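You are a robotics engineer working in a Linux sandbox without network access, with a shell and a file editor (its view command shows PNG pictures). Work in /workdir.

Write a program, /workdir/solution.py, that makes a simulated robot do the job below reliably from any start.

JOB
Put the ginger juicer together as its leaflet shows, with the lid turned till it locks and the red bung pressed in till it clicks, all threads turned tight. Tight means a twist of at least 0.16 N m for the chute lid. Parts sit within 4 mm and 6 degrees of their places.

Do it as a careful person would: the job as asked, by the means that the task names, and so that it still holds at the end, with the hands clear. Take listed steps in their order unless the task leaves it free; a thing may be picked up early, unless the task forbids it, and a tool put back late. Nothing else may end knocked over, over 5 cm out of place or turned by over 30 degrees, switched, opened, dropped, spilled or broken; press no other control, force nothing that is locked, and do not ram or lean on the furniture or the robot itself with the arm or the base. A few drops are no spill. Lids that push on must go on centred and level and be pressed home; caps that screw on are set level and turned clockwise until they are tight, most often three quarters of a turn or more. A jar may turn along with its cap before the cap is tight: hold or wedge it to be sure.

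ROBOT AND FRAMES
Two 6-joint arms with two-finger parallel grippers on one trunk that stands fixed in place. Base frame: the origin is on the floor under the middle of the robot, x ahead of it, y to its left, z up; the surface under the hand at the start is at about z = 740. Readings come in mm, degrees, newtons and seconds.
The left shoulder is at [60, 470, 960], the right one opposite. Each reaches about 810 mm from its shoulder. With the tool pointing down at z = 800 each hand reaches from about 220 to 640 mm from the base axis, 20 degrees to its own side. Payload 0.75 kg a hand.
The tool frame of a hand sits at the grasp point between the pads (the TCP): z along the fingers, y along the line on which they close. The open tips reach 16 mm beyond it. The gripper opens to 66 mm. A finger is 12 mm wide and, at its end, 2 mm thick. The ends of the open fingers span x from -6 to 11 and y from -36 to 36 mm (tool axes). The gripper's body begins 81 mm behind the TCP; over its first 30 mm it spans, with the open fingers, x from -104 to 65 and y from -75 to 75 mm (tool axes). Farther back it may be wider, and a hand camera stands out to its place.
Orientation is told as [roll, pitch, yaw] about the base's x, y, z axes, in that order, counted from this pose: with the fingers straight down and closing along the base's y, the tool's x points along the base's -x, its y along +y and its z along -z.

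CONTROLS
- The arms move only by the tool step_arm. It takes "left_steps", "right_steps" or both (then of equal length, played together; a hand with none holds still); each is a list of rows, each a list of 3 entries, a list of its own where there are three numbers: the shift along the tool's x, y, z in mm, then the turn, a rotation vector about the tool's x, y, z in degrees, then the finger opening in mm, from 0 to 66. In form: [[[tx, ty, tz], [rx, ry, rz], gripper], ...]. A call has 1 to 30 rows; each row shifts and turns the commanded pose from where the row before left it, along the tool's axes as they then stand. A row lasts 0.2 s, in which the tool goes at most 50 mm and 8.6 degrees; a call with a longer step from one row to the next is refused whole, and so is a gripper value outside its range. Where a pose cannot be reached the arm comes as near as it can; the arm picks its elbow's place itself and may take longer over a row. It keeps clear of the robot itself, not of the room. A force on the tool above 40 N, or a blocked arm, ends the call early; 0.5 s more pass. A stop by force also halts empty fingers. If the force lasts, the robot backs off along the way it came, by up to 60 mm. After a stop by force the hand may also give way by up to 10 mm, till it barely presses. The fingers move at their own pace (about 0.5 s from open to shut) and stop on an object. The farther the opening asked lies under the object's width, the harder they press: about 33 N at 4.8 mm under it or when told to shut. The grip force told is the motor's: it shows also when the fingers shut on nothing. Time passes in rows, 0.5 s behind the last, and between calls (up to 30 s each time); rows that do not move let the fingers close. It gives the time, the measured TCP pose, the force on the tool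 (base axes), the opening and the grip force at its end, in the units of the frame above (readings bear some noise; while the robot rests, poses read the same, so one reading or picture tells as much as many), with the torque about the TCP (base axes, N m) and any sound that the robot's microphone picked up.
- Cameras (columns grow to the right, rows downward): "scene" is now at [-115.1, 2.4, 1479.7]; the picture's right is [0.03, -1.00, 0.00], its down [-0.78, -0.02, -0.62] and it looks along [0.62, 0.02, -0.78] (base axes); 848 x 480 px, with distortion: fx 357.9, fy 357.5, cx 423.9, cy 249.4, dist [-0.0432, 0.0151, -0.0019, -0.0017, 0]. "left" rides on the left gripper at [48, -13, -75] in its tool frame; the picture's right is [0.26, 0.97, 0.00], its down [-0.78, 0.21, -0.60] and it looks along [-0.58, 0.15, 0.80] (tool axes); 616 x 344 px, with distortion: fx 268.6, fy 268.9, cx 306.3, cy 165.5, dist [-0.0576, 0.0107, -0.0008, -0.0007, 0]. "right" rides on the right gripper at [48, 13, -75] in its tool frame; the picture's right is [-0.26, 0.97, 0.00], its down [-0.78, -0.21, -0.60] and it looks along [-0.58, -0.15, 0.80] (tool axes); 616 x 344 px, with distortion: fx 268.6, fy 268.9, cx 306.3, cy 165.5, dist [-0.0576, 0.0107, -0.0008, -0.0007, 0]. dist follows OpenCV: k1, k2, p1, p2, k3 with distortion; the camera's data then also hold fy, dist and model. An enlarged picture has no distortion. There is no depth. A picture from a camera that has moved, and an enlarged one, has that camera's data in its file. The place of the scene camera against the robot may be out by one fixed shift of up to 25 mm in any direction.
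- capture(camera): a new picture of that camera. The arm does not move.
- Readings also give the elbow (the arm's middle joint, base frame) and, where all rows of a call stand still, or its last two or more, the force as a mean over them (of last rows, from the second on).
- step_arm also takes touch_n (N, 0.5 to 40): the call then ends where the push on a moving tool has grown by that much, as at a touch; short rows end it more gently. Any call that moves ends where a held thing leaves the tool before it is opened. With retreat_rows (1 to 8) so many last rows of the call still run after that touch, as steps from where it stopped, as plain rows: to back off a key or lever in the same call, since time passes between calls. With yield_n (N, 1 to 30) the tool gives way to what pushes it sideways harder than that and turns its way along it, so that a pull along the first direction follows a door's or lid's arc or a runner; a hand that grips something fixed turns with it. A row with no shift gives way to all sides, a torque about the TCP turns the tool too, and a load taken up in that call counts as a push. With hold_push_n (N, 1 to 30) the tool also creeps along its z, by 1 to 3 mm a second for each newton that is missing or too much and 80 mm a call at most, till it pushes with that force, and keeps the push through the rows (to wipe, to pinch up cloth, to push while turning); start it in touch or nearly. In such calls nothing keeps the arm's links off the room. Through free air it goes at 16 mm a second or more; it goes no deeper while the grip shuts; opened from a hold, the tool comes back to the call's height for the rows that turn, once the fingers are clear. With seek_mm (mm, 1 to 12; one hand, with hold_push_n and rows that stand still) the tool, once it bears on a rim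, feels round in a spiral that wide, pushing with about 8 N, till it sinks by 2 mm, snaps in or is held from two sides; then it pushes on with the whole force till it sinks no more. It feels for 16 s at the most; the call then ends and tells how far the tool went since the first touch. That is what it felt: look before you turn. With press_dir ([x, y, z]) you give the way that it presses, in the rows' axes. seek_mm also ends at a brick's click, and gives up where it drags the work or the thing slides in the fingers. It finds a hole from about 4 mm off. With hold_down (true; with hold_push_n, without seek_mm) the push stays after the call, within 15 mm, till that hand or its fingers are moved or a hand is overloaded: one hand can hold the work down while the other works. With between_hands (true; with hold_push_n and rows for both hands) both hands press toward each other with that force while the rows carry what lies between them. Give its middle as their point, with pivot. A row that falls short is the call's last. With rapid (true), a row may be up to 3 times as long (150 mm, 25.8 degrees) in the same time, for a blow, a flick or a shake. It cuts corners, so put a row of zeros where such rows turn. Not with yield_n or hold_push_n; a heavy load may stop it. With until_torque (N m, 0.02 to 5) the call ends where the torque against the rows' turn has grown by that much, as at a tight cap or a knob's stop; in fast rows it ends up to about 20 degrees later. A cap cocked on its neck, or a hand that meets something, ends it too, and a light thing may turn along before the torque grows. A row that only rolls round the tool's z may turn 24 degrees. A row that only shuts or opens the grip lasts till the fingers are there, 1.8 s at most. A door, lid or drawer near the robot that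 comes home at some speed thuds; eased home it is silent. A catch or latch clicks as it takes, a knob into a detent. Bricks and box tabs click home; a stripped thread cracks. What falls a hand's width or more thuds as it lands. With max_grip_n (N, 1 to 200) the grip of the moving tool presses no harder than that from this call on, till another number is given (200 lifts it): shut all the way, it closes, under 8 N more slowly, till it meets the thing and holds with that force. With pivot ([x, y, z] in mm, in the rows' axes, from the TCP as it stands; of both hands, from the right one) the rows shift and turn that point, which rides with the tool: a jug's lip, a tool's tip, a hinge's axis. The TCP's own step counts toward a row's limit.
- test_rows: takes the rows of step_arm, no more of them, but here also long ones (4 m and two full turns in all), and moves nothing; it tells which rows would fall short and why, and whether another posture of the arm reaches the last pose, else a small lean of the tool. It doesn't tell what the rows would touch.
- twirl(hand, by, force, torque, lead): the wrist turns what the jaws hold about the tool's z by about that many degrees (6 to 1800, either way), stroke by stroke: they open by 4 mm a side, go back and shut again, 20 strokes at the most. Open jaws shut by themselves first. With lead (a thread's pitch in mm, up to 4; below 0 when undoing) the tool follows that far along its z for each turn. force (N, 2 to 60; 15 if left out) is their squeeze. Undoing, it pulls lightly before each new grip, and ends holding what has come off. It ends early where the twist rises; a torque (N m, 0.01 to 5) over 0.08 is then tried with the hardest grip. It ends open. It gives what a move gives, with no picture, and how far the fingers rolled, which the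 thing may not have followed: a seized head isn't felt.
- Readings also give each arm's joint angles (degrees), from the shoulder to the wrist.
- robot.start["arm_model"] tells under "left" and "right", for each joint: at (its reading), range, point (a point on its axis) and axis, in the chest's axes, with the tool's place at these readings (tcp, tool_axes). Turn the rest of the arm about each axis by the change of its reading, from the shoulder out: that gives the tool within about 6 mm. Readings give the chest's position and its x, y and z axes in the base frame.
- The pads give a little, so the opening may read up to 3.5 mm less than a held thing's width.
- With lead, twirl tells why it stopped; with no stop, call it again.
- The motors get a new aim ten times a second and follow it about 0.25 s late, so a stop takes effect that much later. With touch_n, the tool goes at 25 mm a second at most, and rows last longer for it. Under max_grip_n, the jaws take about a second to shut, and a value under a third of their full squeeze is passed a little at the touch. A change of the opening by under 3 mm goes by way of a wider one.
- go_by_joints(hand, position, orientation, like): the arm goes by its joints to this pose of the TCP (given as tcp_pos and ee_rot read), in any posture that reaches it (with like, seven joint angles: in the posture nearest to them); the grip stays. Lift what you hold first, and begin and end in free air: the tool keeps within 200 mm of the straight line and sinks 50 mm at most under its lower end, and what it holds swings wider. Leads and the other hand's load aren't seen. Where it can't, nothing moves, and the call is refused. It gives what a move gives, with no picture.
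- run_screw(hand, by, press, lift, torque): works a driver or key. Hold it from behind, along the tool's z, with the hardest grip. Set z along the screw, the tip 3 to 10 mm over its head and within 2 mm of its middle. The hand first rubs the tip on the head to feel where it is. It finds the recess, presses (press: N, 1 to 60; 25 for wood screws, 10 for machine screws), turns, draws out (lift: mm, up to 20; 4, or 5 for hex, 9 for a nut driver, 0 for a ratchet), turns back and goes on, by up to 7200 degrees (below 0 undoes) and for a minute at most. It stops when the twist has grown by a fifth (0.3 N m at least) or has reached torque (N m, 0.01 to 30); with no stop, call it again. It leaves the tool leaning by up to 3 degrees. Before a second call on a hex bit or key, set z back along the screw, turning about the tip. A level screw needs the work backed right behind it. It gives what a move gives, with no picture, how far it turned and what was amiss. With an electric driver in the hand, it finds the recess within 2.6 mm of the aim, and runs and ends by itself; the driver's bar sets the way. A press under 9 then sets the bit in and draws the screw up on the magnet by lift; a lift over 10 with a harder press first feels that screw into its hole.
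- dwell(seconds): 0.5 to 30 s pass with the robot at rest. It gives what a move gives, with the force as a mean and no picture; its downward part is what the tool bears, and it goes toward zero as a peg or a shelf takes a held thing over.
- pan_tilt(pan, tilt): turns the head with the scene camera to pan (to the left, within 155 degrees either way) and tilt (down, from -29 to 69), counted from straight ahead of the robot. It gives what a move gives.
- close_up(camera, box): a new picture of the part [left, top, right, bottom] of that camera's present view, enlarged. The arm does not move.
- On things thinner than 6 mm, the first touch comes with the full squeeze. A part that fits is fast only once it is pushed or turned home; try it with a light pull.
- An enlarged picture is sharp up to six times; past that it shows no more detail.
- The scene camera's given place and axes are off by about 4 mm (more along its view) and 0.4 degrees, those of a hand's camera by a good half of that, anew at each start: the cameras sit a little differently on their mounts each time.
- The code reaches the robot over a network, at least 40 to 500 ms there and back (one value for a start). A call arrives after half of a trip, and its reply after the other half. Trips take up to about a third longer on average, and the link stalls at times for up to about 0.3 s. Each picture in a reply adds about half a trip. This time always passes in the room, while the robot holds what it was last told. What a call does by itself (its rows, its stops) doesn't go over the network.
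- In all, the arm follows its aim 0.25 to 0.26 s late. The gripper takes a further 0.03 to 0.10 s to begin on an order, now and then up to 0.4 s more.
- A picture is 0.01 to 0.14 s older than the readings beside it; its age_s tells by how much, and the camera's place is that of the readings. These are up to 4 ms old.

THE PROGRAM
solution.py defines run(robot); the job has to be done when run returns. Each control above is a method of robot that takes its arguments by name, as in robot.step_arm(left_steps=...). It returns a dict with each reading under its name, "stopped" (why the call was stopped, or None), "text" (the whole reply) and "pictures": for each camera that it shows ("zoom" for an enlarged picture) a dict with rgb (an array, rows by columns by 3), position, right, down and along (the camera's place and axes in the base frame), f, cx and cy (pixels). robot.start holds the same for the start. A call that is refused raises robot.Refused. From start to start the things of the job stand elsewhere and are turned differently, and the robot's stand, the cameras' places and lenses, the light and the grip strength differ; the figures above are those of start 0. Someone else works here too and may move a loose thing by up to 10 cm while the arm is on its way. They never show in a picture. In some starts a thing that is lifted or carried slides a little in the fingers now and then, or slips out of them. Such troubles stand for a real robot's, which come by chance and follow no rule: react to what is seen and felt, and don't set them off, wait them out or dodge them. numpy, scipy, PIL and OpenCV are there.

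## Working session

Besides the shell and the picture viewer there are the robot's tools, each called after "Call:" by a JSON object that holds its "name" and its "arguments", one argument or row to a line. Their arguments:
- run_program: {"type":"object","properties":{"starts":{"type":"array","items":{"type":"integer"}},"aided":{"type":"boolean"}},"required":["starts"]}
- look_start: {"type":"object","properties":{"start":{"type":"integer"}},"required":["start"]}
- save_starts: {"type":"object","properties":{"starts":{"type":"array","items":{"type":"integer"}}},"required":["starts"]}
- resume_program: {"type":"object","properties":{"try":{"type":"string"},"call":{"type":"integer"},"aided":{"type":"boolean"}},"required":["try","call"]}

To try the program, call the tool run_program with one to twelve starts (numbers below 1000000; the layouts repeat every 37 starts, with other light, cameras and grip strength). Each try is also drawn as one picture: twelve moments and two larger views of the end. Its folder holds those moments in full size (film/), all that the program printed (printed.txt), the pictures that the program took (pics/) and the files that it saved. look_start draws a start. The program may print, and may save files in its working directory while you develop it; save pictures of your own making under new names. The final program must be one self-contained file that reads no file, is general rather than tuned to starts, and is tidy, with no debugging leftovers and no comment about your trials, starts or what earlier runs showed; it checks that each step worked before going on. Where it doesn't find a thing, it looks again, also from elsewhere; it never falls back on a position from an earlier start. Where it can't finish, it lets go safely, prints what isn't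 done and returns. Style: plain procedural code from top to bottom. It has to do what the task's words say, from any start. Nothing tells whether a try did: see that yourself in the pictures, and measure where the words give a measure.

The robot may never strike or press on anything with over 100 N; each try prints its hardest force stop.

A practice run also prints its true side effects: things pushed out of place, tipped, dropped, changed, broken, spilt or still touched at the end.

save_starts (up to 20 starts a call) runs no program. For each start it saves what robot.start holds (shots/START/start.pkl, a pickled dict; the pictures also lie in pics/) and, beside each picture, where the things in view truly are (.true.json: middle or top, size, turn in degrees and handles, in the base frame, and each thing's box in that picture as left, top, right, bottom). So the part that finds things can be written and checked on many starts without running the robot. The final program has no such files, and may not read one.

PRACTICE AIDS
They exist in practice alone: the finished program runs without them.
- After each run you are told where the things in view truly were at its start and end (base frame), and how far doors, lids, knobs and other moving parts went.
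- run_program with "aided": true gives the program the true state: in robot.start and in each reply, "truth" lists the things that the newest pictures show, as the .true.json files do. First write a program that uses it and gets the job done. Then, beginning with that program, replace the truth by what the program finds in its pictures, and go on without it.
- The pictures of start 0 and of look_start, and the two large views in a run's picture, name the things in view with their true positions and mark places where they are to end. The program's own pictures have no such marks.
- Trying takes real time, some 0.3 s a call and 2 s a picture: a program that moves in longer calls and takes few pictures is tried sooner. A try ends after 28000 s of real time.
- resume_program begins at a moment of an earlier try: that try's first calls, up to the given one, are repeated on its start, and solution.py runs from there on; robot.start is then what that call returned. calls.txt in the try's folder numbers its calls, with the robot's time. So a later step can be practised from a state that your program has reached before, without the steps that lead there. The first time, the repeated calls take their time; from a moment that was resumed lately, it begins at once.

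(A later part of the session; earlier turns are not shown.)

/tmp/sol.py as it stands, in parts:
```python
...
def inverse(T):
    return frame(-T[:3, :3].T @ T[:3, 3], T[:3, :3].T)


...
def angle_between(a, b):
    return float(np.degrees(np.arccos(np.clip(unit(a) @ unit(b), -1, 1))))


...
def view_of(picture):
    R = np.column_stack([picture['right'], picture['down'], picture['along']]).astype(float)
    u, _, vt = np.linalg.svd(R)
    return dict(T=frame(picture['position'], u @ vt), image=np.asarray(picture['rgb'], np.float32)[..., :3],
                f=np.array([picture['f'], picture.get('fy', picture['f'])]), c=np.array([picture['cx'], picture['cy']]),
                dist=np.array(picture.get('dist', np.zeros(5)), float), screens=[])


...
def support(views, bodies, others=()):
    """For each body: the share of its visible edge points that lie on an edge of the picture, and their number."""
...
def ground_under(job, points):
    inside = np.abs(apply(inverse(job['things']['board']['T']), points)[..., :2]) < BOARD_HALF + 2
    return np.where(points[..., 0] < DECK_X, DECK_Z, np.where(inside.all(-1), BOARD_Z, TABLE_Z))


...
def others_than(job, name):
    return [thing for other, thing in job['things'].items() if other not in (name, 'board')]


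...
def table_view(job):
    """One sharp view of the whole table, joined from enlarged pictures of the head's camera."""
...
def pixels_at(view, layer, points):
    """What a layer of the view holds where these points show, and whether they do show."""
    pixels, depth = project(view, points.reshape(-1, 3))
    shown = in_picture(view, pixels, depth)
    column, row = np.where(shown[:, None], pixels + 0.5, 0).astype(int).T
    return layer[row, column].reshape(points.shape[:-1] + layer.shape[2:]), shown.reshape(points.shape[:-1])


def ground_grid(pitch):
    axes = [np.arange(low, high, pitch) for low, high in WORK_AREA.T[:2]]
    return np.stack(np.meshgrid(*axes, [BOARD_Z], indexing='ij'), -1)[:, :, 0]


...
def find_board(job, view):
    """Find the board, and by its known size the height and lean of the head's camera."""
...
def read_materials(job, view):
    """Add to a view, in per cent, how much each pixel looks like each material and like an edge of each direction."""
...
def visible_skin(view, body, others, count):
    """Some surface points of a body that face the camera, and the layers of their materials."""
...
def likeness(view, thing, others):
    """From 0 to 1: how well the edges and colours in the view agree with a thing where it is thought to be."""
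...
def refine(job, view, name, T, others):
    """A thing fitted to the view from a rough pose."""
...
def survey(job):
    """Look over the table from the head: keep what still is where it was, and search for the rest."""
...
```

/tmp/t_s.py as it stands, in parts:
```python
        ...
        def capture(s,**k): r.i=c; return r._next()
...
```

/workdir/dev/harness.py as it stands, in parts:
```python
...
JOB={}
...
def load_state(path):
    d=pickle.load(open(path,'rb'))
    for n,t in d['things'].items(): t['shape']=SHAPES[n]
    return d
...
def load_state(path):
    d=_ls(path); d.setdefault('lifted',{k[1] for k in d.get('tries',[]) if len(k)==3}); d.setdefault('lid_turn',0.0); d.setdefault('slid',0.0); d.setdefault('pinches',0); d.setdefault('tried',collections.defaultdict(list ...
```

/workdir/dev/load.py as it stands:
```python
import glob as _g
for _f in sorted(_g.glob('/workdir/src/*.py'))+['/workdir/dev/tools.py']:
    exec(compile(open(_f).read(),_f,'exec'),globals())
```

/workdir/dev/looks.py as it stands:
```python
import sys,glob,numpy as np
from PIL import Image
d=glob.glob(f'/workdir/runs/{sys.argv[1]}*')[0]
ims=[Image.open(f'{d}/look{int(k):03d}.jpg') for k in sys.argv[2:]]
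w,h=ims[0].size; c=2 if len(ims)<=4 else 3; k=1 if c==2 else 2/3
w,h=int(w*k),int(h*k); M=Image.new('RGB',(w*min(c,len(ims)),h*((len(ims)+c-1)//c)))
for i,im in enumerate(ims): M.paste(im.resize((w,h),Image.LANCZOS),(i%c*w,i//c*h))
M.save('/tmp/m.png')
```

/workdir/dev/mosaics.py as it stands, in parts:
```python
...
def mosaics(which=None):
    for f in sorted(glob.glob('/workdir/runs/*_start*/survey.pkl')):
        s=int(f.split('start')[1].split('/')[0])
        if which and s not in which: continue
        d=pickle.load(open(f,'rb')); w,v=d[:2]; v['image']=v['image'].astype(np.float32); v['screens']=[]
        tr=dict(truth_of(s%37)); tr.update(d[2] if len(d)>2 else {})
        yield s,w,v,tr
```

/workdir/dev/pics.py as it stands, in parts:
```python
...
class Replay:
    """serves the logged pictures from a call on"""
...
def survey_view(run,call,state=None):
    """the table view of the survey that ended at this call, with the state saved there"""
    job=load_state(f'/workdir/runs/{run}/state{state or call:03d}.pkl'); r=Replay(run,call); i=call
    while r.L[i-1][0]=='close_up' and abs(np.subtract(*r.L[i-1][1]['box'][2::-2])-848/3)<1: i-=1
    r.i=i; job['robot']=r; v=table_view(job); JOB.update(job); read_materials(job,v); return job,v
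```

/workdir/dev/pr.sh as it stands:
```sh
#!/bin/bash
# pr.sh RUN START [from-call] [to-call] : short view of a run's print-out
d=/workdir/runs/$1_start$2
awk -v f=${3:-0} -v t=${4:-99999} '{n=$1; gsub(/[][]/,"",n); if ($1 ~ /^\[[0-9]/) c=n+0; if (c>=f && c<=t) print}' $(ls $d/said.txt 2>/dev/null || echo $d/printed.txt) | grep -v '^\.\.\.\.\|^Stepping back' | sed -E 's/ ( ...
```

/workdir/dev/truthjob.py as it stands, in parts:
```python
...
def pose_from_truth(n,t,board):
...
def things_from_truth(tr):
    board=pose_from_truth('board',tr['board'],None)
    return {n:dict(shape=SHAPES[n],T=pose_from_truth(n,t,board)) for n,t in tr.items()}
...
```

```bash
cd /workdir; cat dev/colour_stats.py | head -40; cat dev/mosaics.py; cat dev/test_survey.py; cat dev/truthjob.py
```

```text
exec(open('/workdir/dev/load.py').read()); exec(open('/workdir/dev/truthjob.py').read())
S={}
for s in (3,4,6,10,27,22,19,30,32,35,1,13):
    w,v=pickle.load(open(f'runs/027_start{s}/survey.pkl','rb')); v['image']=v['image'].astype(np.float32)
    tr=truth_of(s); th=things_from_truth(tr); th={n:t for n,t in th.items() if tr[n]['tilt']<5}; B=list(th.values()); T0=v['T'].copy()
    fit([v],B,[freedom([v],v['T'][:3,3],12,0.5)],guesses=200); fit([v],B,[freedom([v],th['board']['T'][:3,3],3,0.4)],guesses=30)
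    img=cv2.GaussianBlur(v['image'],(0,0),1)
    def sample(P):
        px,d=project(v,P); ok=in_picture(v,px,d); px=px[ok].round().astype(int); return img[px[:,1],px[:,0]],ok
    g=np.stack(np.meshgrid(np.linspace(-350,350,40),np.linspace(-150,150,20),[12.]),-1).reshape(-1,3)
    ref=np.median(sample(apply(th['board']['T'],g))[0],0)
    g2=np.vstack([np.c_[np.full(20,sx*410),np.linspace(-140,140,20),np.zeros(20)] for sx in(-1,1)])
    tab=sample(apply(th['board']['T'],g2))[0]
    print(s,'shift',(v['T'][:3,3]-T0[:3,3]).round(1),'wood',ref,'table',np.median(tab,0))
    S.setdefault('table',[]).append(np.log((tab+6)/(ref+6)))
    for n,t in th.items():
        sk=t['shape']['skin']; P=apply(t['T'],sk[:,:3]+0.3*sk[:,3:]); N=sk[:,3:]@t['T'][:3,:3].T
        ok=(unit(v['T'][:3,3]-P)*N).sum(1)>0.3; ok[ok]=unhidden(v,P[ok],B)
        c,ins=sample(P[ok]); cl=t['shape']['colours'][ok][ins]
        for k in set(cl): S.setdefault((k,n),[]).append(np.log((c[cl==k]+6)/(ref+6)))
for k,x in sorted(S.items(),key=lambda a:str(a[0])):
    x=np.vstack(x); f=np.c_[x[:,1],x[:,0]-x[:,1],x[:,1]-x[:,2]]
    q=np.percentile(f,[10,50,90],axis=0)
    print(f'{str(k):28}',len(x),'G',q[:,0],'R-G',q[:,1],'G-B',q[:,2])
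exec(open('/workdir/dev/load.py').read()); exec(open('/workdir/dev/truthjob.py').read())
def mosaics(which=None):
    for f in sorted(glob.glob('/workdir/runs/*_start*/survey.pkl')):
        s=int(f.split('start')[1].split('/')[0])
        if which and s not in which: continue
        d=pickle.load(open(f,'rb')); w,v=d[:2]; v['image']=v['image'].astype(np.float32); v['screens']=[]
        tr=dict(truth_of(s%37)); tr.update(d[2] if len(d)>2 else {})
        yield s,w,v,tr
exec(open('/workdir/dev/mosaics.py').read())
import sys
ORDER=['base','leaflet','bowl','lid','pulp cup','strainer','juice cup','pusher','cage','auger','bung','sieve','hopper']
for s,w,v,tr in mosaics(list(map(int,sys.argv[1:]))):
    job=dict(scene=w,things={},mounted=[],lifted=set()); t0=time.time(); find_board(job,v)
    b=job['things']['board']['T']; tb=pose_from_truth('board',tr['board'],None); fix=tb@inverse(b)
    out=f"{s} cam {(job['scene shift']@v['T']-v['T'])[2,3]:.1f} board {(b[:2,3]-tb[:2,3]).round()} {time.time()-t0:.1f}s\n"
    t0=time.time(); read_materials(job,v); search(job,v,ORDER); out=out[:-1]+f' all {time.time()-t0:.0f}s '
    for n in ORDER:
        ok=n in job['things']; C=sorted([c for c in job['cands'] if c[0]==n],key=lambda c:-c[1])
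        far=[c[1] for c in C if np.linalg.norm(apply(c[2],SHAPES[n]['middle'])-apply(C[0][2],SHAPES[n]['middle']))>25 or angle_between(c[2][:3,2],C[0][2][:3,2])>40 or (n in('base','bowl') and angle_between(c[2][:3,0],C[0][2][:3,0])>30)]
        m0,m1=C[0][1] if C else 0,far[0] if far else 0; mark=len(out); out+=f" {n[:4]} {m0:.2f}/{m1:.2f}"; mark2=len(out)
        if not ok: out+=' MISSING'
        elif n in tr:
            T=fix@job['things'][n]['T']; c=apply(T,np.array([0,0,SHAPES[n]['skin'][:,2].max()/2+1])-np.array(OFFS.get(n,[0,0,0.])))
            e=np.linalg.norm(c-tr[n]['centre']); dt=angle_between(T[:3,2],UP)-tr[n]['tilt']; dy=wrap(bearing(T[:3,0])-tr[n]['yaw'])
            if e>2.5 or abs(dt)>3: out+=f" [e{e:.0f} t{dt:.0f}/{tr[n]['tilt']}]"
            if n in('base','bowl') and abs(dy)>2: out+=f" [y{dy:.0f}]"
        if C and max(c[3] for c in C)>3: out+=f" {max(c[3] for c in C):.0f}s"
        out=out[:mark] if len(out)==mark2 and (n=='leaflet' or m0>0.72 and m0-m1>0.15) else out+';'
    print(out,flush=True); pickle.dump({n:t['T'] for n,t in job['things'].items()},open(f'/tmp/things{s}.pkl','wb')); Image.fromarray(overlay(v,list(job['things'].values()))).save(f'/tmp/s{s}.png')
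OFFS={'base':[0,-2.5,0],'bowl':[1,-9.5,0]}
def pose_from_truth(n,t,board):
    S=SHAPES[n]; R=about_z(t['yaw']); c=np.array(t['centre'],float); h=S['skin'][:,2].max()
    if t['tilt']>45:
        R=about_z(t['yaw'])@about_y(90) if LIE==0 else about_z(t['yaw']+LIE)@about_y(t['tilt'])
    elif t['tilt']>0:
        l=apply(inverse(board),c)[:2]; k=np.argmax(np.abs(l)-BOARD_HALF); out=board[:3,k]*np.sign(l[k])
        R=turn(np.cross(UP,out)*t['tilt'])@R
    else: return frame(np.r_[c[:2],t['foot_top_z'][0]]+R@np.array(OFFS.get(n,[0,0,0.])),R)
    return frame(c+R@(np.array(OFFS.get(n,[0,0,0.]))-[0,0,h/2]),R)
LIE=0
def things_from_truth(tr):
    board=pose_from_truth('board',tr['board'],None)
    return {n:dict(shape=SHAPES[n],T=pose_from_truth(n,t,board)) for n,t in tr.items()}
def report_look(*a): pass
```

```bash
cd /workdir; cat > dev/dump_surveys.py <<'EOF'
import os,sys; os.chdir('/tmp/w')
exec(open('/workdir/dev/harness.py').read()); exec(open('/workdir/dev/pics.py').read())
for d in sorted(sum([glob.glob(f'/workdir/runs/{r}_start*') for r in sys.argv[1:]],[])):
    run=os.path.basename(d)
    r=Replay(run,1); job=dict(robot=r,arms={})
    job['scene']=view_of(r.capture()['pictures']['scene'])
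    v=table_view(job); tr={KEY[t['name']]:t for _,k,x in r.L[:r.i] for t in x.get('truth',[]) if t['name'] in KEY}
    v['image']=v['image'].round().clip(0,255).astype(np.uint8)
    pickle.dump((job['scene'],v,tr),open(d+'/survey.pkl','wb')); print(run,len(tr),end='; ')
EOF
export OMP_NUM_THREADS=1 OPENBLAS_NUM_THREADS=1; python dev/dump_surveys.py 040 042 044; df -h /workdir | tail -1
cat > dev/likeness_stats.py <<'EOF'
exec(open('/workdir/dev/mosaics.py').read())
import sys
rows=[]
for s,w,v,tr in mosaics(list(map(int,sys.argv[1:]))):
    job=dict(scene=w,things={},mounted=[],lifted=set()); find_board(job,v); read_materials(job,v)
    b=job['things']['board']['T']; tb=pose_from_truth('board',tr['board'],None); fix=b@inverse(tb)
    th={n:dict(t,T=fix@t['T']) for n,t in things_from_truth(tr).items() if n in PARTS or n=='base'}
    smooth=cv2.GaussianBlur(v['image'],(0,0),0.8)+6
    grid=ground_grid(12.0).reshape(-1,3); colour,shown=pixels_at(v,smooth,grid[ground_under(job,grid)==BOARD_Z]); colour=colour[shown]
    warmth=np.log(colour[:,0]/colour[:,2]); wood=np.median(colour[colour[:,1]*warmth.clip(0,0.5)>=np.median(colour[:,1]*warmth.clip(0,0.5))],axis=0)
    tone=np.log(smooth/wood)@np.float32([[0,1,0],[1,-1,1],[0,0,-1]])
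    out=f'{s} wood {wood.round()} '
    for n,t in th.items():
        if tr[n]['tilt']>45: continue
        oth=[x for m,x in th.items() if m!=n]
        t.update(refine(job,v,n,t['T'],oth))
        sh,c=support([v],[t],oth)[0]; lk=likeness(v,t,oth)
        P,M=visible_skin(v,t,oth,500)
        rows.append(dict(s=s,n=n,share=sh,count=c,like=lk,tone=pixels_at(v,tone,P)[0],mat=M,wood=wood))
        if lk<0.72: out+=f' {n}: {lk:.2f} (share {sh:.2f}/{c})'
    print(out,flush=True)
pickle.dump(rows,open('/tmp/like_%s.pkl'%(sys.argv[1] if sys.argv[1:] else 'all'),'wb'))
EOF
time python dev/likeness_stats.py
```

```text
040_start16 14; 040_start17 14; 040_start18 14; 040_start19 14; 040_start20 14; 040_start21 14; 040_start23 14; 040_start24 14; 040_start25 14; 040_start26 14; 040_start28 14; 040_start9 14; 042_start20 14; 042_start22 14; 042_start24 14; 042_start29 14; 042_start31 14; 042_start33 14; 042_start34 14; 042_start35 14; 042_start36 14; 044_start111 14; 044_start112 14; 044_start114 14; 044_start115 14; 044_start117 14; 044_start121 14; 044_start124 14; 044_start133 14; 044_start138 14; 044_start141 14; 044_start143 14; 044_start146 14; /dev/vda        252G  7.7G   74G  10% /
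1 wood [233. 185. 126.] 
10 wood [233. 195. 132.]  auger: 0.70 (share 0.83/251)
13 wood [193. 163. 113.] 
19 wood [250. 203. 135.] 
22 wood [224. 191. 135.] 
27 wood [223. 181. 129.] 
3 wood [213. 185. 134.]  auger: 0.66 (share 0.83/255)
30 wood [224. 192. 134.]  strainer: 0.67 (share 0.67/317)
32 wood [231. 193. 136.]  strainer: 0.69 (share 0.70/304) auger: 0.62 (share 0.78/252)
35 wood [240. 202. 143.]  auger: 0.72 (share 0.73/228)
4 wood [257. 211. 150.] 
6 wood [231. 195. 136.]  strainer: 0.71 (share 0.76/315)
37 wood [229. 196. 139.] 
39 wood [225. 190. 135.] 
42 wood [244. 198. 132.] 
44 wood [211. 189. 134.] 
45 wood [242. 201. 138.]  strainer: 0.70 (share 0.70/279)
46 wood [251. 202. 140.] 
48 wood [212. 181. 124.] 
49 wood [223. 183. 125.] 
51 wood [239. 183. 121.] 
52 wood [228. 193. 136.] 
53 wood [246. 196. 134.]  sieve: 0.70 (share 0.88/192)
54 wood [228. 188. 136.]  strainer: 0.68 (share 0.68/302)
16 wood [224. 175. 119.]  strainer: 0.70 (share 0.72/319)
17 wood [234. 190. 127.]  strainer: 0.71 (share 0.71/305)
18 wood [218. 176. 118.] 
19 wood [250. 204. 137.]  strainer: 0.70 (share 0.70/315)
20 wood [211. 183. 128.] 
21 wood [191. 163. 115.]  sieve: 0.72 (share 0.89/189)
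23 wood [228. 187. 130.] 
24 wood [235. 197. 142.] 
25 wood [215. 176. 120.] 
26 wood [220. 184. 127.]  strainer: 0.69 (share 0.69/316)
28 wood [226. 188. 132.]  strainer: 0.64 (share 0.68/294)
9 wood [244. 203. 144.]  strainer: 0.69 (share 0.69/299)
20 wood [211. 183. 128.] 
22 wood [223. 190. 134.]  hopper: 0.64 (share 0.76/34)
24 wood [235. 197. 142.] 
29 wood [237. 194. 134.] 
31 wood [228. 190. 132.]  strainer: 0.68 (share 0.68/305)
33 wood [244. 204. 149.] 
34 wood [232. 195. 138.] 
35 wood [241. 203. 144.]  auger: 0.70 (share 0.72/228)
36 wood [235. 197. 137.]  strainer: 0.72 (share 0.72/289)
111 wood [204. 171. 124.]  strainer: 0.71 (share 0.71/289) auger: 0.72 (share 0.72/233)
112 wood [237. 201. 141.] 
114 wood [234. 201. 140.]  auger: 0.66 (share 0.83/255)
115 wood [228. 198. 142.]  strainer: 0.68 (share 0.70/310) auger: 0.67 (share 0.67/228)
117 wood [222. 192. 134.] 
121 wood [244. 203. 143.]  auger: 0.70 (share 0.86/251)
124 wood [237. 187. 120.] 
133 wood [236. 196. 137.]  strainer: 0.72 (share 0.72/317) hopper: 0.00 (share 0.00/0)
138 wood [213. 173. 120.] 
141 wood [209. 173. 123.] 
143 wood [205. 174. 121.]  auger: 0.64 (share 0.78/251)
146 wood [235. 199. 137.] 
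real	1m33.884s
user	1m31.568s
sys	0m2.159s
```

```bash
cd /workdir; cat > /tmp/t_s.py <<'EOF'
import os; os.chdir('/tmp/w')
exec(open('/workdir/dev/harness.py').read()); exec(open('/workdir/dev/pics.py').read())
report_look=lambda *a:None
def say(*a): print('   ',*a)
run='044_start115'
for st in (25,49,73,110,123,163,246):
    j=load_state(f'/workdir/runs/{run}/state{st:03d}.pkl'); t=j['things']['pulp cup']; print(st,t['T'][:3,3].round(1),angle_between(t['T'][:3,2],UP),t.get('doubtful'))
for c in (49,123,246):
    job,v=survey_view(run,c); JOB['robot']=job['robot']
    for n in ('pulp cup','strainer','auger'):
        t=job['things'][n]; o=others_than(job,n)
        print(c,n,support([v],[t],o),round(likeness(v,t,o),2))
EOF
export OMP_NUM_THREADS=1 OPENBLAS_NUM_THREADS=1; python /tmp/t_s.py; python dev/looks.py 044_start115 218 19 22 25 >/dev/null
```

```text
25 [ 553.6 -223.   752. ] 0.00048348546515567626 None
49 [ 553.6 -223.   752. ] 0.00048348546515567626 None
73 [ 553.6 -223.   752. ] 0.00048348546515567626 None
110 [ 553.6 -223.   752. ] 0.00048348546515567626 None
123 [ 552.9 -223.9  752. ] 0.0004921307118601338 True
163 [ 552.9 -223.9  752. ] 0.0004921307118601338 True
246 [ 552.9 -223.9  752. ] 0.0004917573152670781 True
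49 pulp cup [(0.6498602956502694, 199)] 0.56
49 strainer [(0.6612876657343464, 310)] 0.62
49 auger [(0.7126551033832725, 157)] 0.68
123 pulp cup [(0.8872286728250073, 199)] 0.64
123 strainer [(0.6585780890557196, 310)] 0.62
123 auger [(0.7147054602443385, 157)] 0.68
246 pulp cup [(0.896219376451421, 199)] 0.64
246 strainer [(0.6585780890557195, 310)] 0.61
246 auger [(0.6942727604776455, 157)] 0.66
```

View /tmp/m.png

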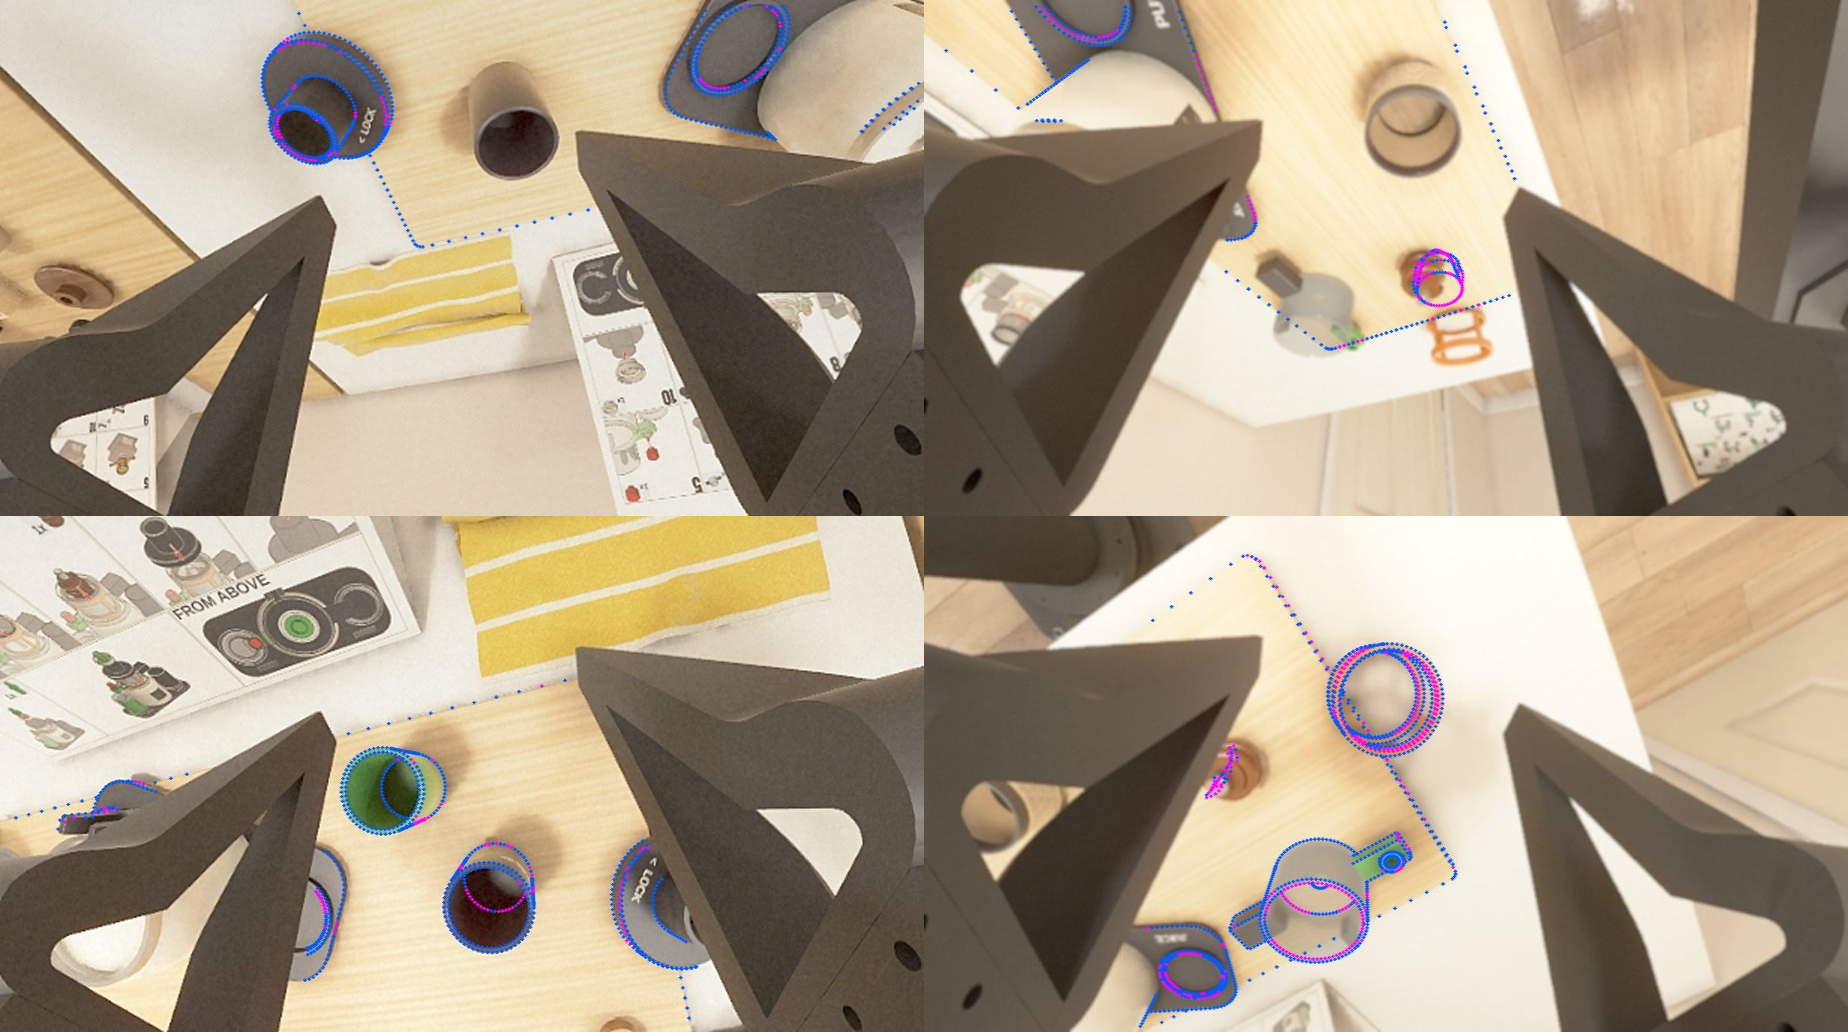

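```bash
cd /workdir; c=$(grep -a "STEP move_part \['bung'\]" runs/044_start114/said.txt | head -1 | tr -d '[]' | cut -d' ' -f1); bash dev/pr.sh 044 114 $c 370 | grep -v "nudge\|juicer \[\|board \[" | cut -c1-230 | head -120
```

```text
[144] look l all=0.83/2371 shift [0.2 -0.2 -0. 0.1 0. 0.] bowl: e [0.5 0.9 -0.6] tilt 0.1/0 foot 852.0
[144] refit bowl [(224, 0.87, ([579.4, 93.7, 851.4]), 0.3), (181, 0.87, ([579.4, 93.8, 851.4]), 0.3)]
[144] seated? bowl [-0.49 0.42 -0.59] 0.2743943949173377
[144] STEP move_part ['bung'] 71
[144] PLAN bung right (0, 17, 20.8, 1) tilt 37 cost 0.7 
[147] look r bung=0.64/79 pushe=0.63/66 all=0.74/338 shift [-0.5 -0.6 -0.3 -0.1 -0.4 0.1] bung: e [0.8 -0.4 0.1] tilt 0.0/0 foot 758.0
[147] refit bung [(27, 0.79, ([360. , -228.8, 760.1]), 2.8)]
[148] look r pushe=0.64/66 all=0.79/350 shift [-0.1 -0. -0. -0. -0. 0.] bung: e [0.9 -0.2 2.3] tilt 2.9/0 foot 758.0
[150] look r bung=0.69/92 pushe=0.67/55 all=0.78/300 shift [0.3 -0.2 0.3 -0. 0. -0.] bung: e [0.8 -0.3 2.] tilt 2.3/0 foot 758.0
[152] take miss [-0.11 0.35 0.14]
[153] width 19.2
[155] look r pushe=0.69/60 all=0.79/219 shift [-0.4 -0.2 0. -0. -0.1 0.] bung: e [0.7 -0.1 -0.2] tilt 0.6/0 foot 787.0
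[158] look r all=0.76/1890 shift [0.1 -0.2 -0. -0.1 -0.1 0.1] bung: e [0.7 0.2 0.8] tilt 0.2/0 foot 908.0
[159] hover miss [0.06 0.78 -0.03]
[161] look r all=0.77/1628 shift [0.2 -0. 0.3 0. -0. -0.1] bung: e [0.9 -0.1 0.8] tilt 0.4/0 foot 891.0
[164] hover miss [-0.39 0.4 -0.69]
[167] look r base=0.66/387 bowl=0.35/196 pulp =0.60/59 all=0.59/698 shift [-0.4 -0.3 -0.3 0.1 -0.1 -0.] bung: e [0.1 -0.1 0.8] tilt 0.5/1 foot 885.0
[167] seat miss bung [-0.73 0.09 1.83]
[171] look r bung=0.25/139 all=0.76/2169 shift [0.2 0.2 -0.1 -0.1 -0.1 0.] bung: e [-2.6 0.9 1.5] tilt 0.2/31 foot 879.0
[171] refit bung [(-16, 0.39, ([559.1, 21.3, 883.4]), 4.9), (-18, 0.35, ([555.2, 21.2, 885.6]), 1.4)]
[171] TROUBLE the bung has not stayed where it was put ['5.98 times; it has an f, cx and cy of its own']
[181] SURVEY missing [] fix [6.38 -16.29] bung:e223
[181] STEP move_part ['bung'] 76
[181] TROUBLE no hand can take the bung to its place ['2.89 times; it has an f, cx and cy of its own']
[189] SURVEY missing [] fix [6.38 -16.29] bung:e223
[189] STEP move_part ['bung'] 109
[191] look l bowl=0.62/259 sieve=0.61/47 all=0.74/1688 shift [0.4 -0.1 -0.2 -0.1 0. -0.1] 
[191] SURVEY missing [] fix [6.38 -16.29] 
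[191] PLAN bung right (0, 17, 20.8, 1) tilt 50 cost 1.0 
[195] look r bowl=0.69/283 pulp =0.57/77 cage=0.69/69 bung=0.59/97 all=0.74/1091 shift [-0.3 -0.4 -0.1 -0. -0.2 -0.] bung: e [0.6 0.1 0.8] tilt 18.3/31 foot 879.0
[195] refit bung [(10, 0.61, ([558.1, 20.3, 895.7]), 8.1), (-14, 0.3, ([576.7, 17.7, 872.4]), 4.8), (14, 0.68, ([554.5, 22. , 884.7]), 23.7), (11, 0.66, ([558.2, 20.2, 896.3]), 7.8), (-6, 0.43, ([555.4, 16.9, 900.7]), 5.
[196] look r bowl=0.68/281 pulp =0.57/77 cage=0.68/74 bung=0.69/97 all=0.75/1093 shift [-0. 0. 0. 0. -0. -0.] bung: e [0.2 0.3 1.1] tilt 23.9/31 foot 879.0
[196] seated? bung [-0.09 2.24 0.65] 23.917161178814315
[198] look r bowl=0.54/207 pulp =0.57/48 bung=0.69/96 all=0.73/1320 shift [0. 0.2 0.3 -0. -0.1 0.1] bung: e [0.4 0.1 1.] tilt 24.6/31 foot 879.0
[201] take miss [0.42 -0.06 -0.64]
[202] width 19.2
[204] look r bowl=0.67/175 pulp =0.60/39 all=0.76/1142 shift [-0.1 -0.2 -0.1 -0.1 0.1 0.] bung: e [0.1 0.1 -0.8] tilt 28.2/28 foot 897.0
[207] look r all=0.80/1263 shift [0.1 -0.3 0.1 0. -0.1 -0.] bung: e [1. 0.6 -0.1] tilt 1.2/1 foot 906.0
[208] hover miss [-0.58 0.59 -0.85]
[210] look r base=0.69/672 all=0.76/1323 shift [0.4 0.1 0.6 0. -0.1 -0.] bung: e [1.4 0.6 0.3] tilt 0.6/1 foot 891.0
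[212] hover miss [-0.45 0.24 -0.88]
[215] look r base=0.62/302 bowl=0.44/234 pulp =0.69/43 all=0.59/655 shift [-0.2 0.4 -0.2 0.2 0. 0.1] bung: e [0.3 0.8 0.5] tilt 0.4/1 foot 883.0
[215] seat miss bung [-0.12 -0.74 -0.52]
[219] look r sieve=0.65/64 bung=0.17/97 all=0.74/1342 shift [0.4 -0.1 -0.5 -0.1 -0. 0.] bung: e [4.9 1.6 0.1] tilt 0.1/28 foot 879.0
[219] refit bung [(-35, 0.14, ([553.2, 21.1, 884.]), 0.6), (-22, 0.22, ([558.7, 21. , 884.3]), 1.1)]
[219] TROUBLE the bung has not stayed where it was put ['5.98 times; it has an f, cx and cy of its own']
[229] SURVEY missing [] fix [6.38 -16.29] bung:e6
[229] STEP move_part ['bung'] 116
[229] PLAN bung right (0, 17, 20.8, 1) tilt 37 cost 0.4 
[232] look r pulp =0.66/57 cage=0.69/39 bung=0.40/88 all=0.74/876 shift [0. -0.1 -0.4 0. -0.1 0.] bung: e [1.7 -0. -4.5] tilt 14.7/28 foot 879.0
[232] refit bung [(11, 0.63, ([551.9, 19.8, 891.4]), 21.2), (-19, 0.2, ([565.9, 28.1, 869.]), 12.6), (4, 0.56, ([553.8, 20. , 886.3]), 25.4), (4, 0.56, ([550.9, 19. , 892.]), 19.4), (-5, 0.44, ([546.3, 13.3, 894.8]), 5.4
[233] look r pulp =0.64/57 bung=0.63/89 all=0.76/871 shift [-0. 0.1 0. 0. -0. -0.] bung: e [-1.3 -1.9 6.6] tilt 22.0/28 foot 879.0
[233] seated? bung [-2.1 2.27 7.26] 22.037583627166075
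[235] look r bowl=0.63/212 pulp =0.65/45 bung=0.61/89 all=0.75/843 shift [0. -0.2 -0.2 0.1 -0. -0.] bung: e [-1.9 -1.9 6.] tilt 24.2/28 foot 879.0
[237] take miss [-1.34 -0.07 1.14]
[238] width 0.0
[238] TROUBLE the bung is not between the fingers []
[249] SURVEY missing [] fix [6.38 -16.29] 
[249] STEP move_part ['bung'] 119
[249] PLAN bung right (0, 17, 20.8, 1) tilt 37 cost 0.6 
[252] look r auger=0.60/141 bung=0.69/95 all=0.77/1560 shift [-0.2 -0.3 -0.1 0.2 -0.2 0.2] bung: e [0.6 0.6 0.1] tilt 8.0/10 foot 882.0
[252] refit bung [(32, 0.83, ([557.6, 20. , 887.1]), 7.9)]
[253] look r bowl=0.69/242 auger=0.60/141 all=0.78/1549 shift [-0. -0.1 0. 0. -0. 0.] bung: e [0.7 -0.1 3.] tilt 8.0/10 foot 882.0
[253] seated? bung [-0.9 -1.08 2.78] 8.019061334288013
[254] STEP press_bung [] 120
[254] PINCH left (-90, 9, -1) 3.6277854050649383
[259] look l bowl=0.67/312 bung=0.47/116 all=0.71/1171 shift [2.4 0.7 0.9 -0.1 -0.2 0.4] bung: e [1. 0.7 3.5] tilt 8.1/10 foot 882.0
[261] miss [0.75 -0.18 -0.56]
[262] look l base=0.67/414 bowl=0.62/289 bung=0.35/114 all=0.66/1019 shift [0.1 -0.1 0. -0. -0.1 -0.1] bung: e [0.3 0.6 4.4] tilt 7.5/10 foot 882.0
[262] TROUBLE the bung is not in the spout ['taken']
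[273] SURVEY missing [] fix [6.38 -16.29] 
[273] STEP move_part ['bung'] 124
[275] look l base=0.60/659 bowl=0.68/359 pulp =0.58/106 strai=0.63/129 all=0.71/2257 shift [-0.4 0.2 0.3 0.1 -0.1 -0.] 
[275] SURVEY missing [] fix [6.38 -16.29] 
[275] PLAN bung right (0, 17, 20.8, 1) tilt 37 cost 1.5 
[279] look r bowl=0.59/287 pulp =0.56/74 bung=0.66/92 all=0.73/1260 shift [-0.5 0.1 -0.1 -0. -0.3 0.] bung: e [0.3 0.2 1.6] tilt 9.9/10 foot 882.0
[279] refit bung [(18, 0.69, ([556.9, 19.4, 888.7]), 9.8)]
[279] seated? bung [-0.33 -1.77 0.57] 9.90830389658962
[281] look r bowl=0.59/250 pulp =0.60/65 all=0.72/941 shift [-0.3 -0.2 0.5 -0.1 -0.1 -0.] bung: e [0.2 0.2 1.7] tilt 9.9/10 foot 882.0
[285] take miss [0.26 -0. -0.8]
[286] width 19.4
[288] look r base=0.63/339 bowl=0.56/261 pulp =0.54/68 all=0.63/799 shift [-0.1 0.4 0.1 -0.1 -0.2 0.] bung: e [-0.5 0.7 1.6] tilt 10.6/10 foot 902.0
[291] look r all=0.81/1834 shift [-0.1 -0. 0.2 -0. -0.1 -0.] bung: e [0.5 0.4 1.2] tilt 0.9/0 foot 905.0
[292] hover miss [-0.07 -0.75 -0.25]
[294] look r all=0.79/1742 shift [0.1 -0. -0.1 0. 0. -0.] bung: e [0.3 0.5 2.1] tilt 0.7/1 foot 891.0
[297] hover miss [0.21 -0.92 -0.14]
[300] look r bowl=0.58/206 pulp =0.52/35 all=0.69/694 shift [0.1 -0.2 -0.1 -0. 0.2 0.] bung: e [-0.1 0.9 1.9] tilt 0.6/2 foot 885.0
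[300] seat miss bung [1.88 -1.59 2.42]
[304] look r bung=0.18/150 all=0.75/2056 shift [0.2 -0.1 -0.3 -0. -0.1 -0.] bung: e [2.3 -0.1 1.4] tilt 0.1/17 foot 880.0
[304] refit bung [(4, 0.53, ([553. , 21. , 883.5]), 5.5), (-28, 0.25, ([559.6, 20.9, 887.5]), 0.4)]
[304] seated? bung [-1.05 3.42 -0.86] 5.456328315991227
[304] STEP press_bung [] 128
[304] PINCH left (-90, 9, -1) 2.9331435767491856
[310] look l bowl=0.61/238 bung=0.40/85 all=0.70/1071 shift [-0.1 -0.2 -0.4 0. -0.1 0.1] bung: e [-1.7 0.4 1.6] tilt 5.2/17 foot 880.0
[310] TROUBLE the bung is not in the spout ['taken']
[321] SURVEY missing [] fix [6.38 -16.29] 
[321] STEP move_part ['bung'] 132
[321] PLAN bung right (0, 17, 20.8, 1) tilt 37 cost 0.4 
[324] look r bowl=0.69/295 pulp =0.61/70 bung=0.59/94 all=0.73/981 shift [-0.5 0.2 0.2 -0.2 -0.3 -0.] bung: e [-0.6 -0. -0.4] tilt 13.8/17 foot 880.0
[324] refit bung [(27, 0.79, ([556.8, 20.5, 886.9]), 18.5), (-2, 0.47, ([571.2, 19.1, 864.6]), 3.1), (-10, 0.37, ([558.2, 20.2, 887.6]), 19.6), (22, 0.79, ([556.7, 20.6, 887.8]), 18.5), (-12, 0.28, ([543.1, 16.7, 893.4])
[325] look r pulp =0.61/70 all=0.77/977 shift [-0. 0.1 0.1 0. -0.1 0.] bung: e [-0.3 -0.1 3.4] tilt 18.6/17 foot 880.0
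[325] seated? bung [-0.02 -0.9 1.89] 18.55428229412731
[327] look r bowl=0.63/256 pulp =0.68/52 all=0.74/982 shift [-0.1 -0. 0.6 -0.2 -0.1 0.] bung: e [-0.6 0. 3.1] tilt 18.5/17 foot 880.0
[330] take miss [-0.11 0.26 -0.44]
[331] width 19.4
[333] look r base=0.65/400 bowl=0.38/274 pulp =0.63/51 all=0.58/829 shift [0.3 0.1 -0.5 0.1 0.3 0.1] bung: e [0.9 0.8 1.5] tilt 14.3/16 foot 902.0
[336] look r all=0.79/1878 shift [-0.2 0.2 0. 0. -0.1 0.] bung: e [-0.1 0.9 1.3] tilt 0.9/1 foot 908.0
[337] hover miss [0.88 0.18 -0.88]
[339] look r all=0.79/1698 shift [0.3 -0.1 0.3 0. -0. -0.1] bung: e [1.1 0.8 1.8] tilt 0.7/1 foot 890.0
[340] hover miss [0.19 0.51 -1.26]
[343] look r bowl=0.50/188 pulp =0.55/36 all=0.65/669 shift [-0.5 -0.1 -0.3 0. -0.1 -0.] bung: e [-0.1 0.9 1.7] tilt 0.9/1 foot 882.0
[343] seat miss bung [0.05 -0.71 -0.42]
[347] look r board=0.53/18 bung=0.67/126 all=0.78/1993 shift [0.3 0. -0.1 0. -0.1 -0.] bung: e [0.4 0.4 0.1] tilt 0.2/3 foot 884.0
[347] refit bung [(25, 0.7, ([554.1, 21.2, 883.7]), 2.6), (20, 0.7, ([554.2, 21.2, 883.7]), 2.4)]
[347] seated? bung [0.1 0.06 -0.44] 2.6274737151979037
[347] STEP press_bung [] 135
[347] PINCH left (-90, 5, -1) 2.557308841599619
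[352] look l base=0.69/486 juice=0.67/50 bung=0.67/88 all=0.73/1045 shift [0.6 -0.2 -0.1 0. -0.1 0.] bung: e [0.1 0.6 -0.4] tilt 2.5/3 foot 884.0
[354] miss [1.05 0.41 0.72]
[355] look l bowl=0.66/210 bung=0.69/87 all=0.73/897 shift [0. 0.2 -0.2 -0. 0. 0.] bung: e [0.3 0.7 -0.4] tilt 2.4/3 foot 884.0
```

```bash
cd /workdir; ls; ls src dev; wc -l src/*.py; ls runs | tail -30
```

```text
dev
pics
runs
shots
solution.py
src
start0
dev:
__pycache__
build.sh
calib1.pkl
calib1.py
calib2.py
calib3.py
colour_stats.py
devlib.py
driver.py
dump_surveys.py
early.py
ed.py
err_model.py
finger_fit.py
gbj.py
hand_data.py
hand_fit.pkl
hand_fit.py
harness.py
held_stats.py
jl.py
likeness_stats.py
load.py
looks.py
margins.py
margins2.py
mosaics.py
par.json
pics.py
plan_all.py
plan_fast.py
plan_lid.py
plan_pinch.py
pr.sh
pshapes.py
res.sh
servo1.py
servo2.py
servo3.py
shape_fit.py
show_raw.py
show_vs.py
showlog.py
st.py
sum.sh
test_survey.py
tools.py
truthjob.py

src:
10_geometry.py
20_shapes.py
30_fitting.py
40_arm.py
50_motion.py
55_routes.py
60_looking.py
65_survey.py
68_finding.py
70_planning.py
80_handling.py
82_fetching.py
85_fastening.py
90_main.py
   235 src/10_geometry.py
   122 src/20_shapes.py
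   190 src/30_fitting.py
    60 src/40_arm.py
   185 src/50_motion.py
   134 src/55_routes.py
   165 src/60_looking.py
   295 src/65_survey.py
   167 src/68_finding.py
   173 src/70_planning.py
   290 src/80_handling.py
   103 src/82_fetching.py
   164 src/85_fastening.py
    99 src/90_main.py
  2382 total
040_start21
040_start23
040_start24
040_start25
040_start26
040_start28
040_start9
041_start22
042_start20
042_start22
042_start24
042_start29
042_start31
042_start33
042_start34
042_start35
042_start36
043_start22
044_start111
044_start112
044_start114
044_start115
044_start117
044_start121
044_start124
044_start133
044_start138
044_start141
044_start143
044_start146
```

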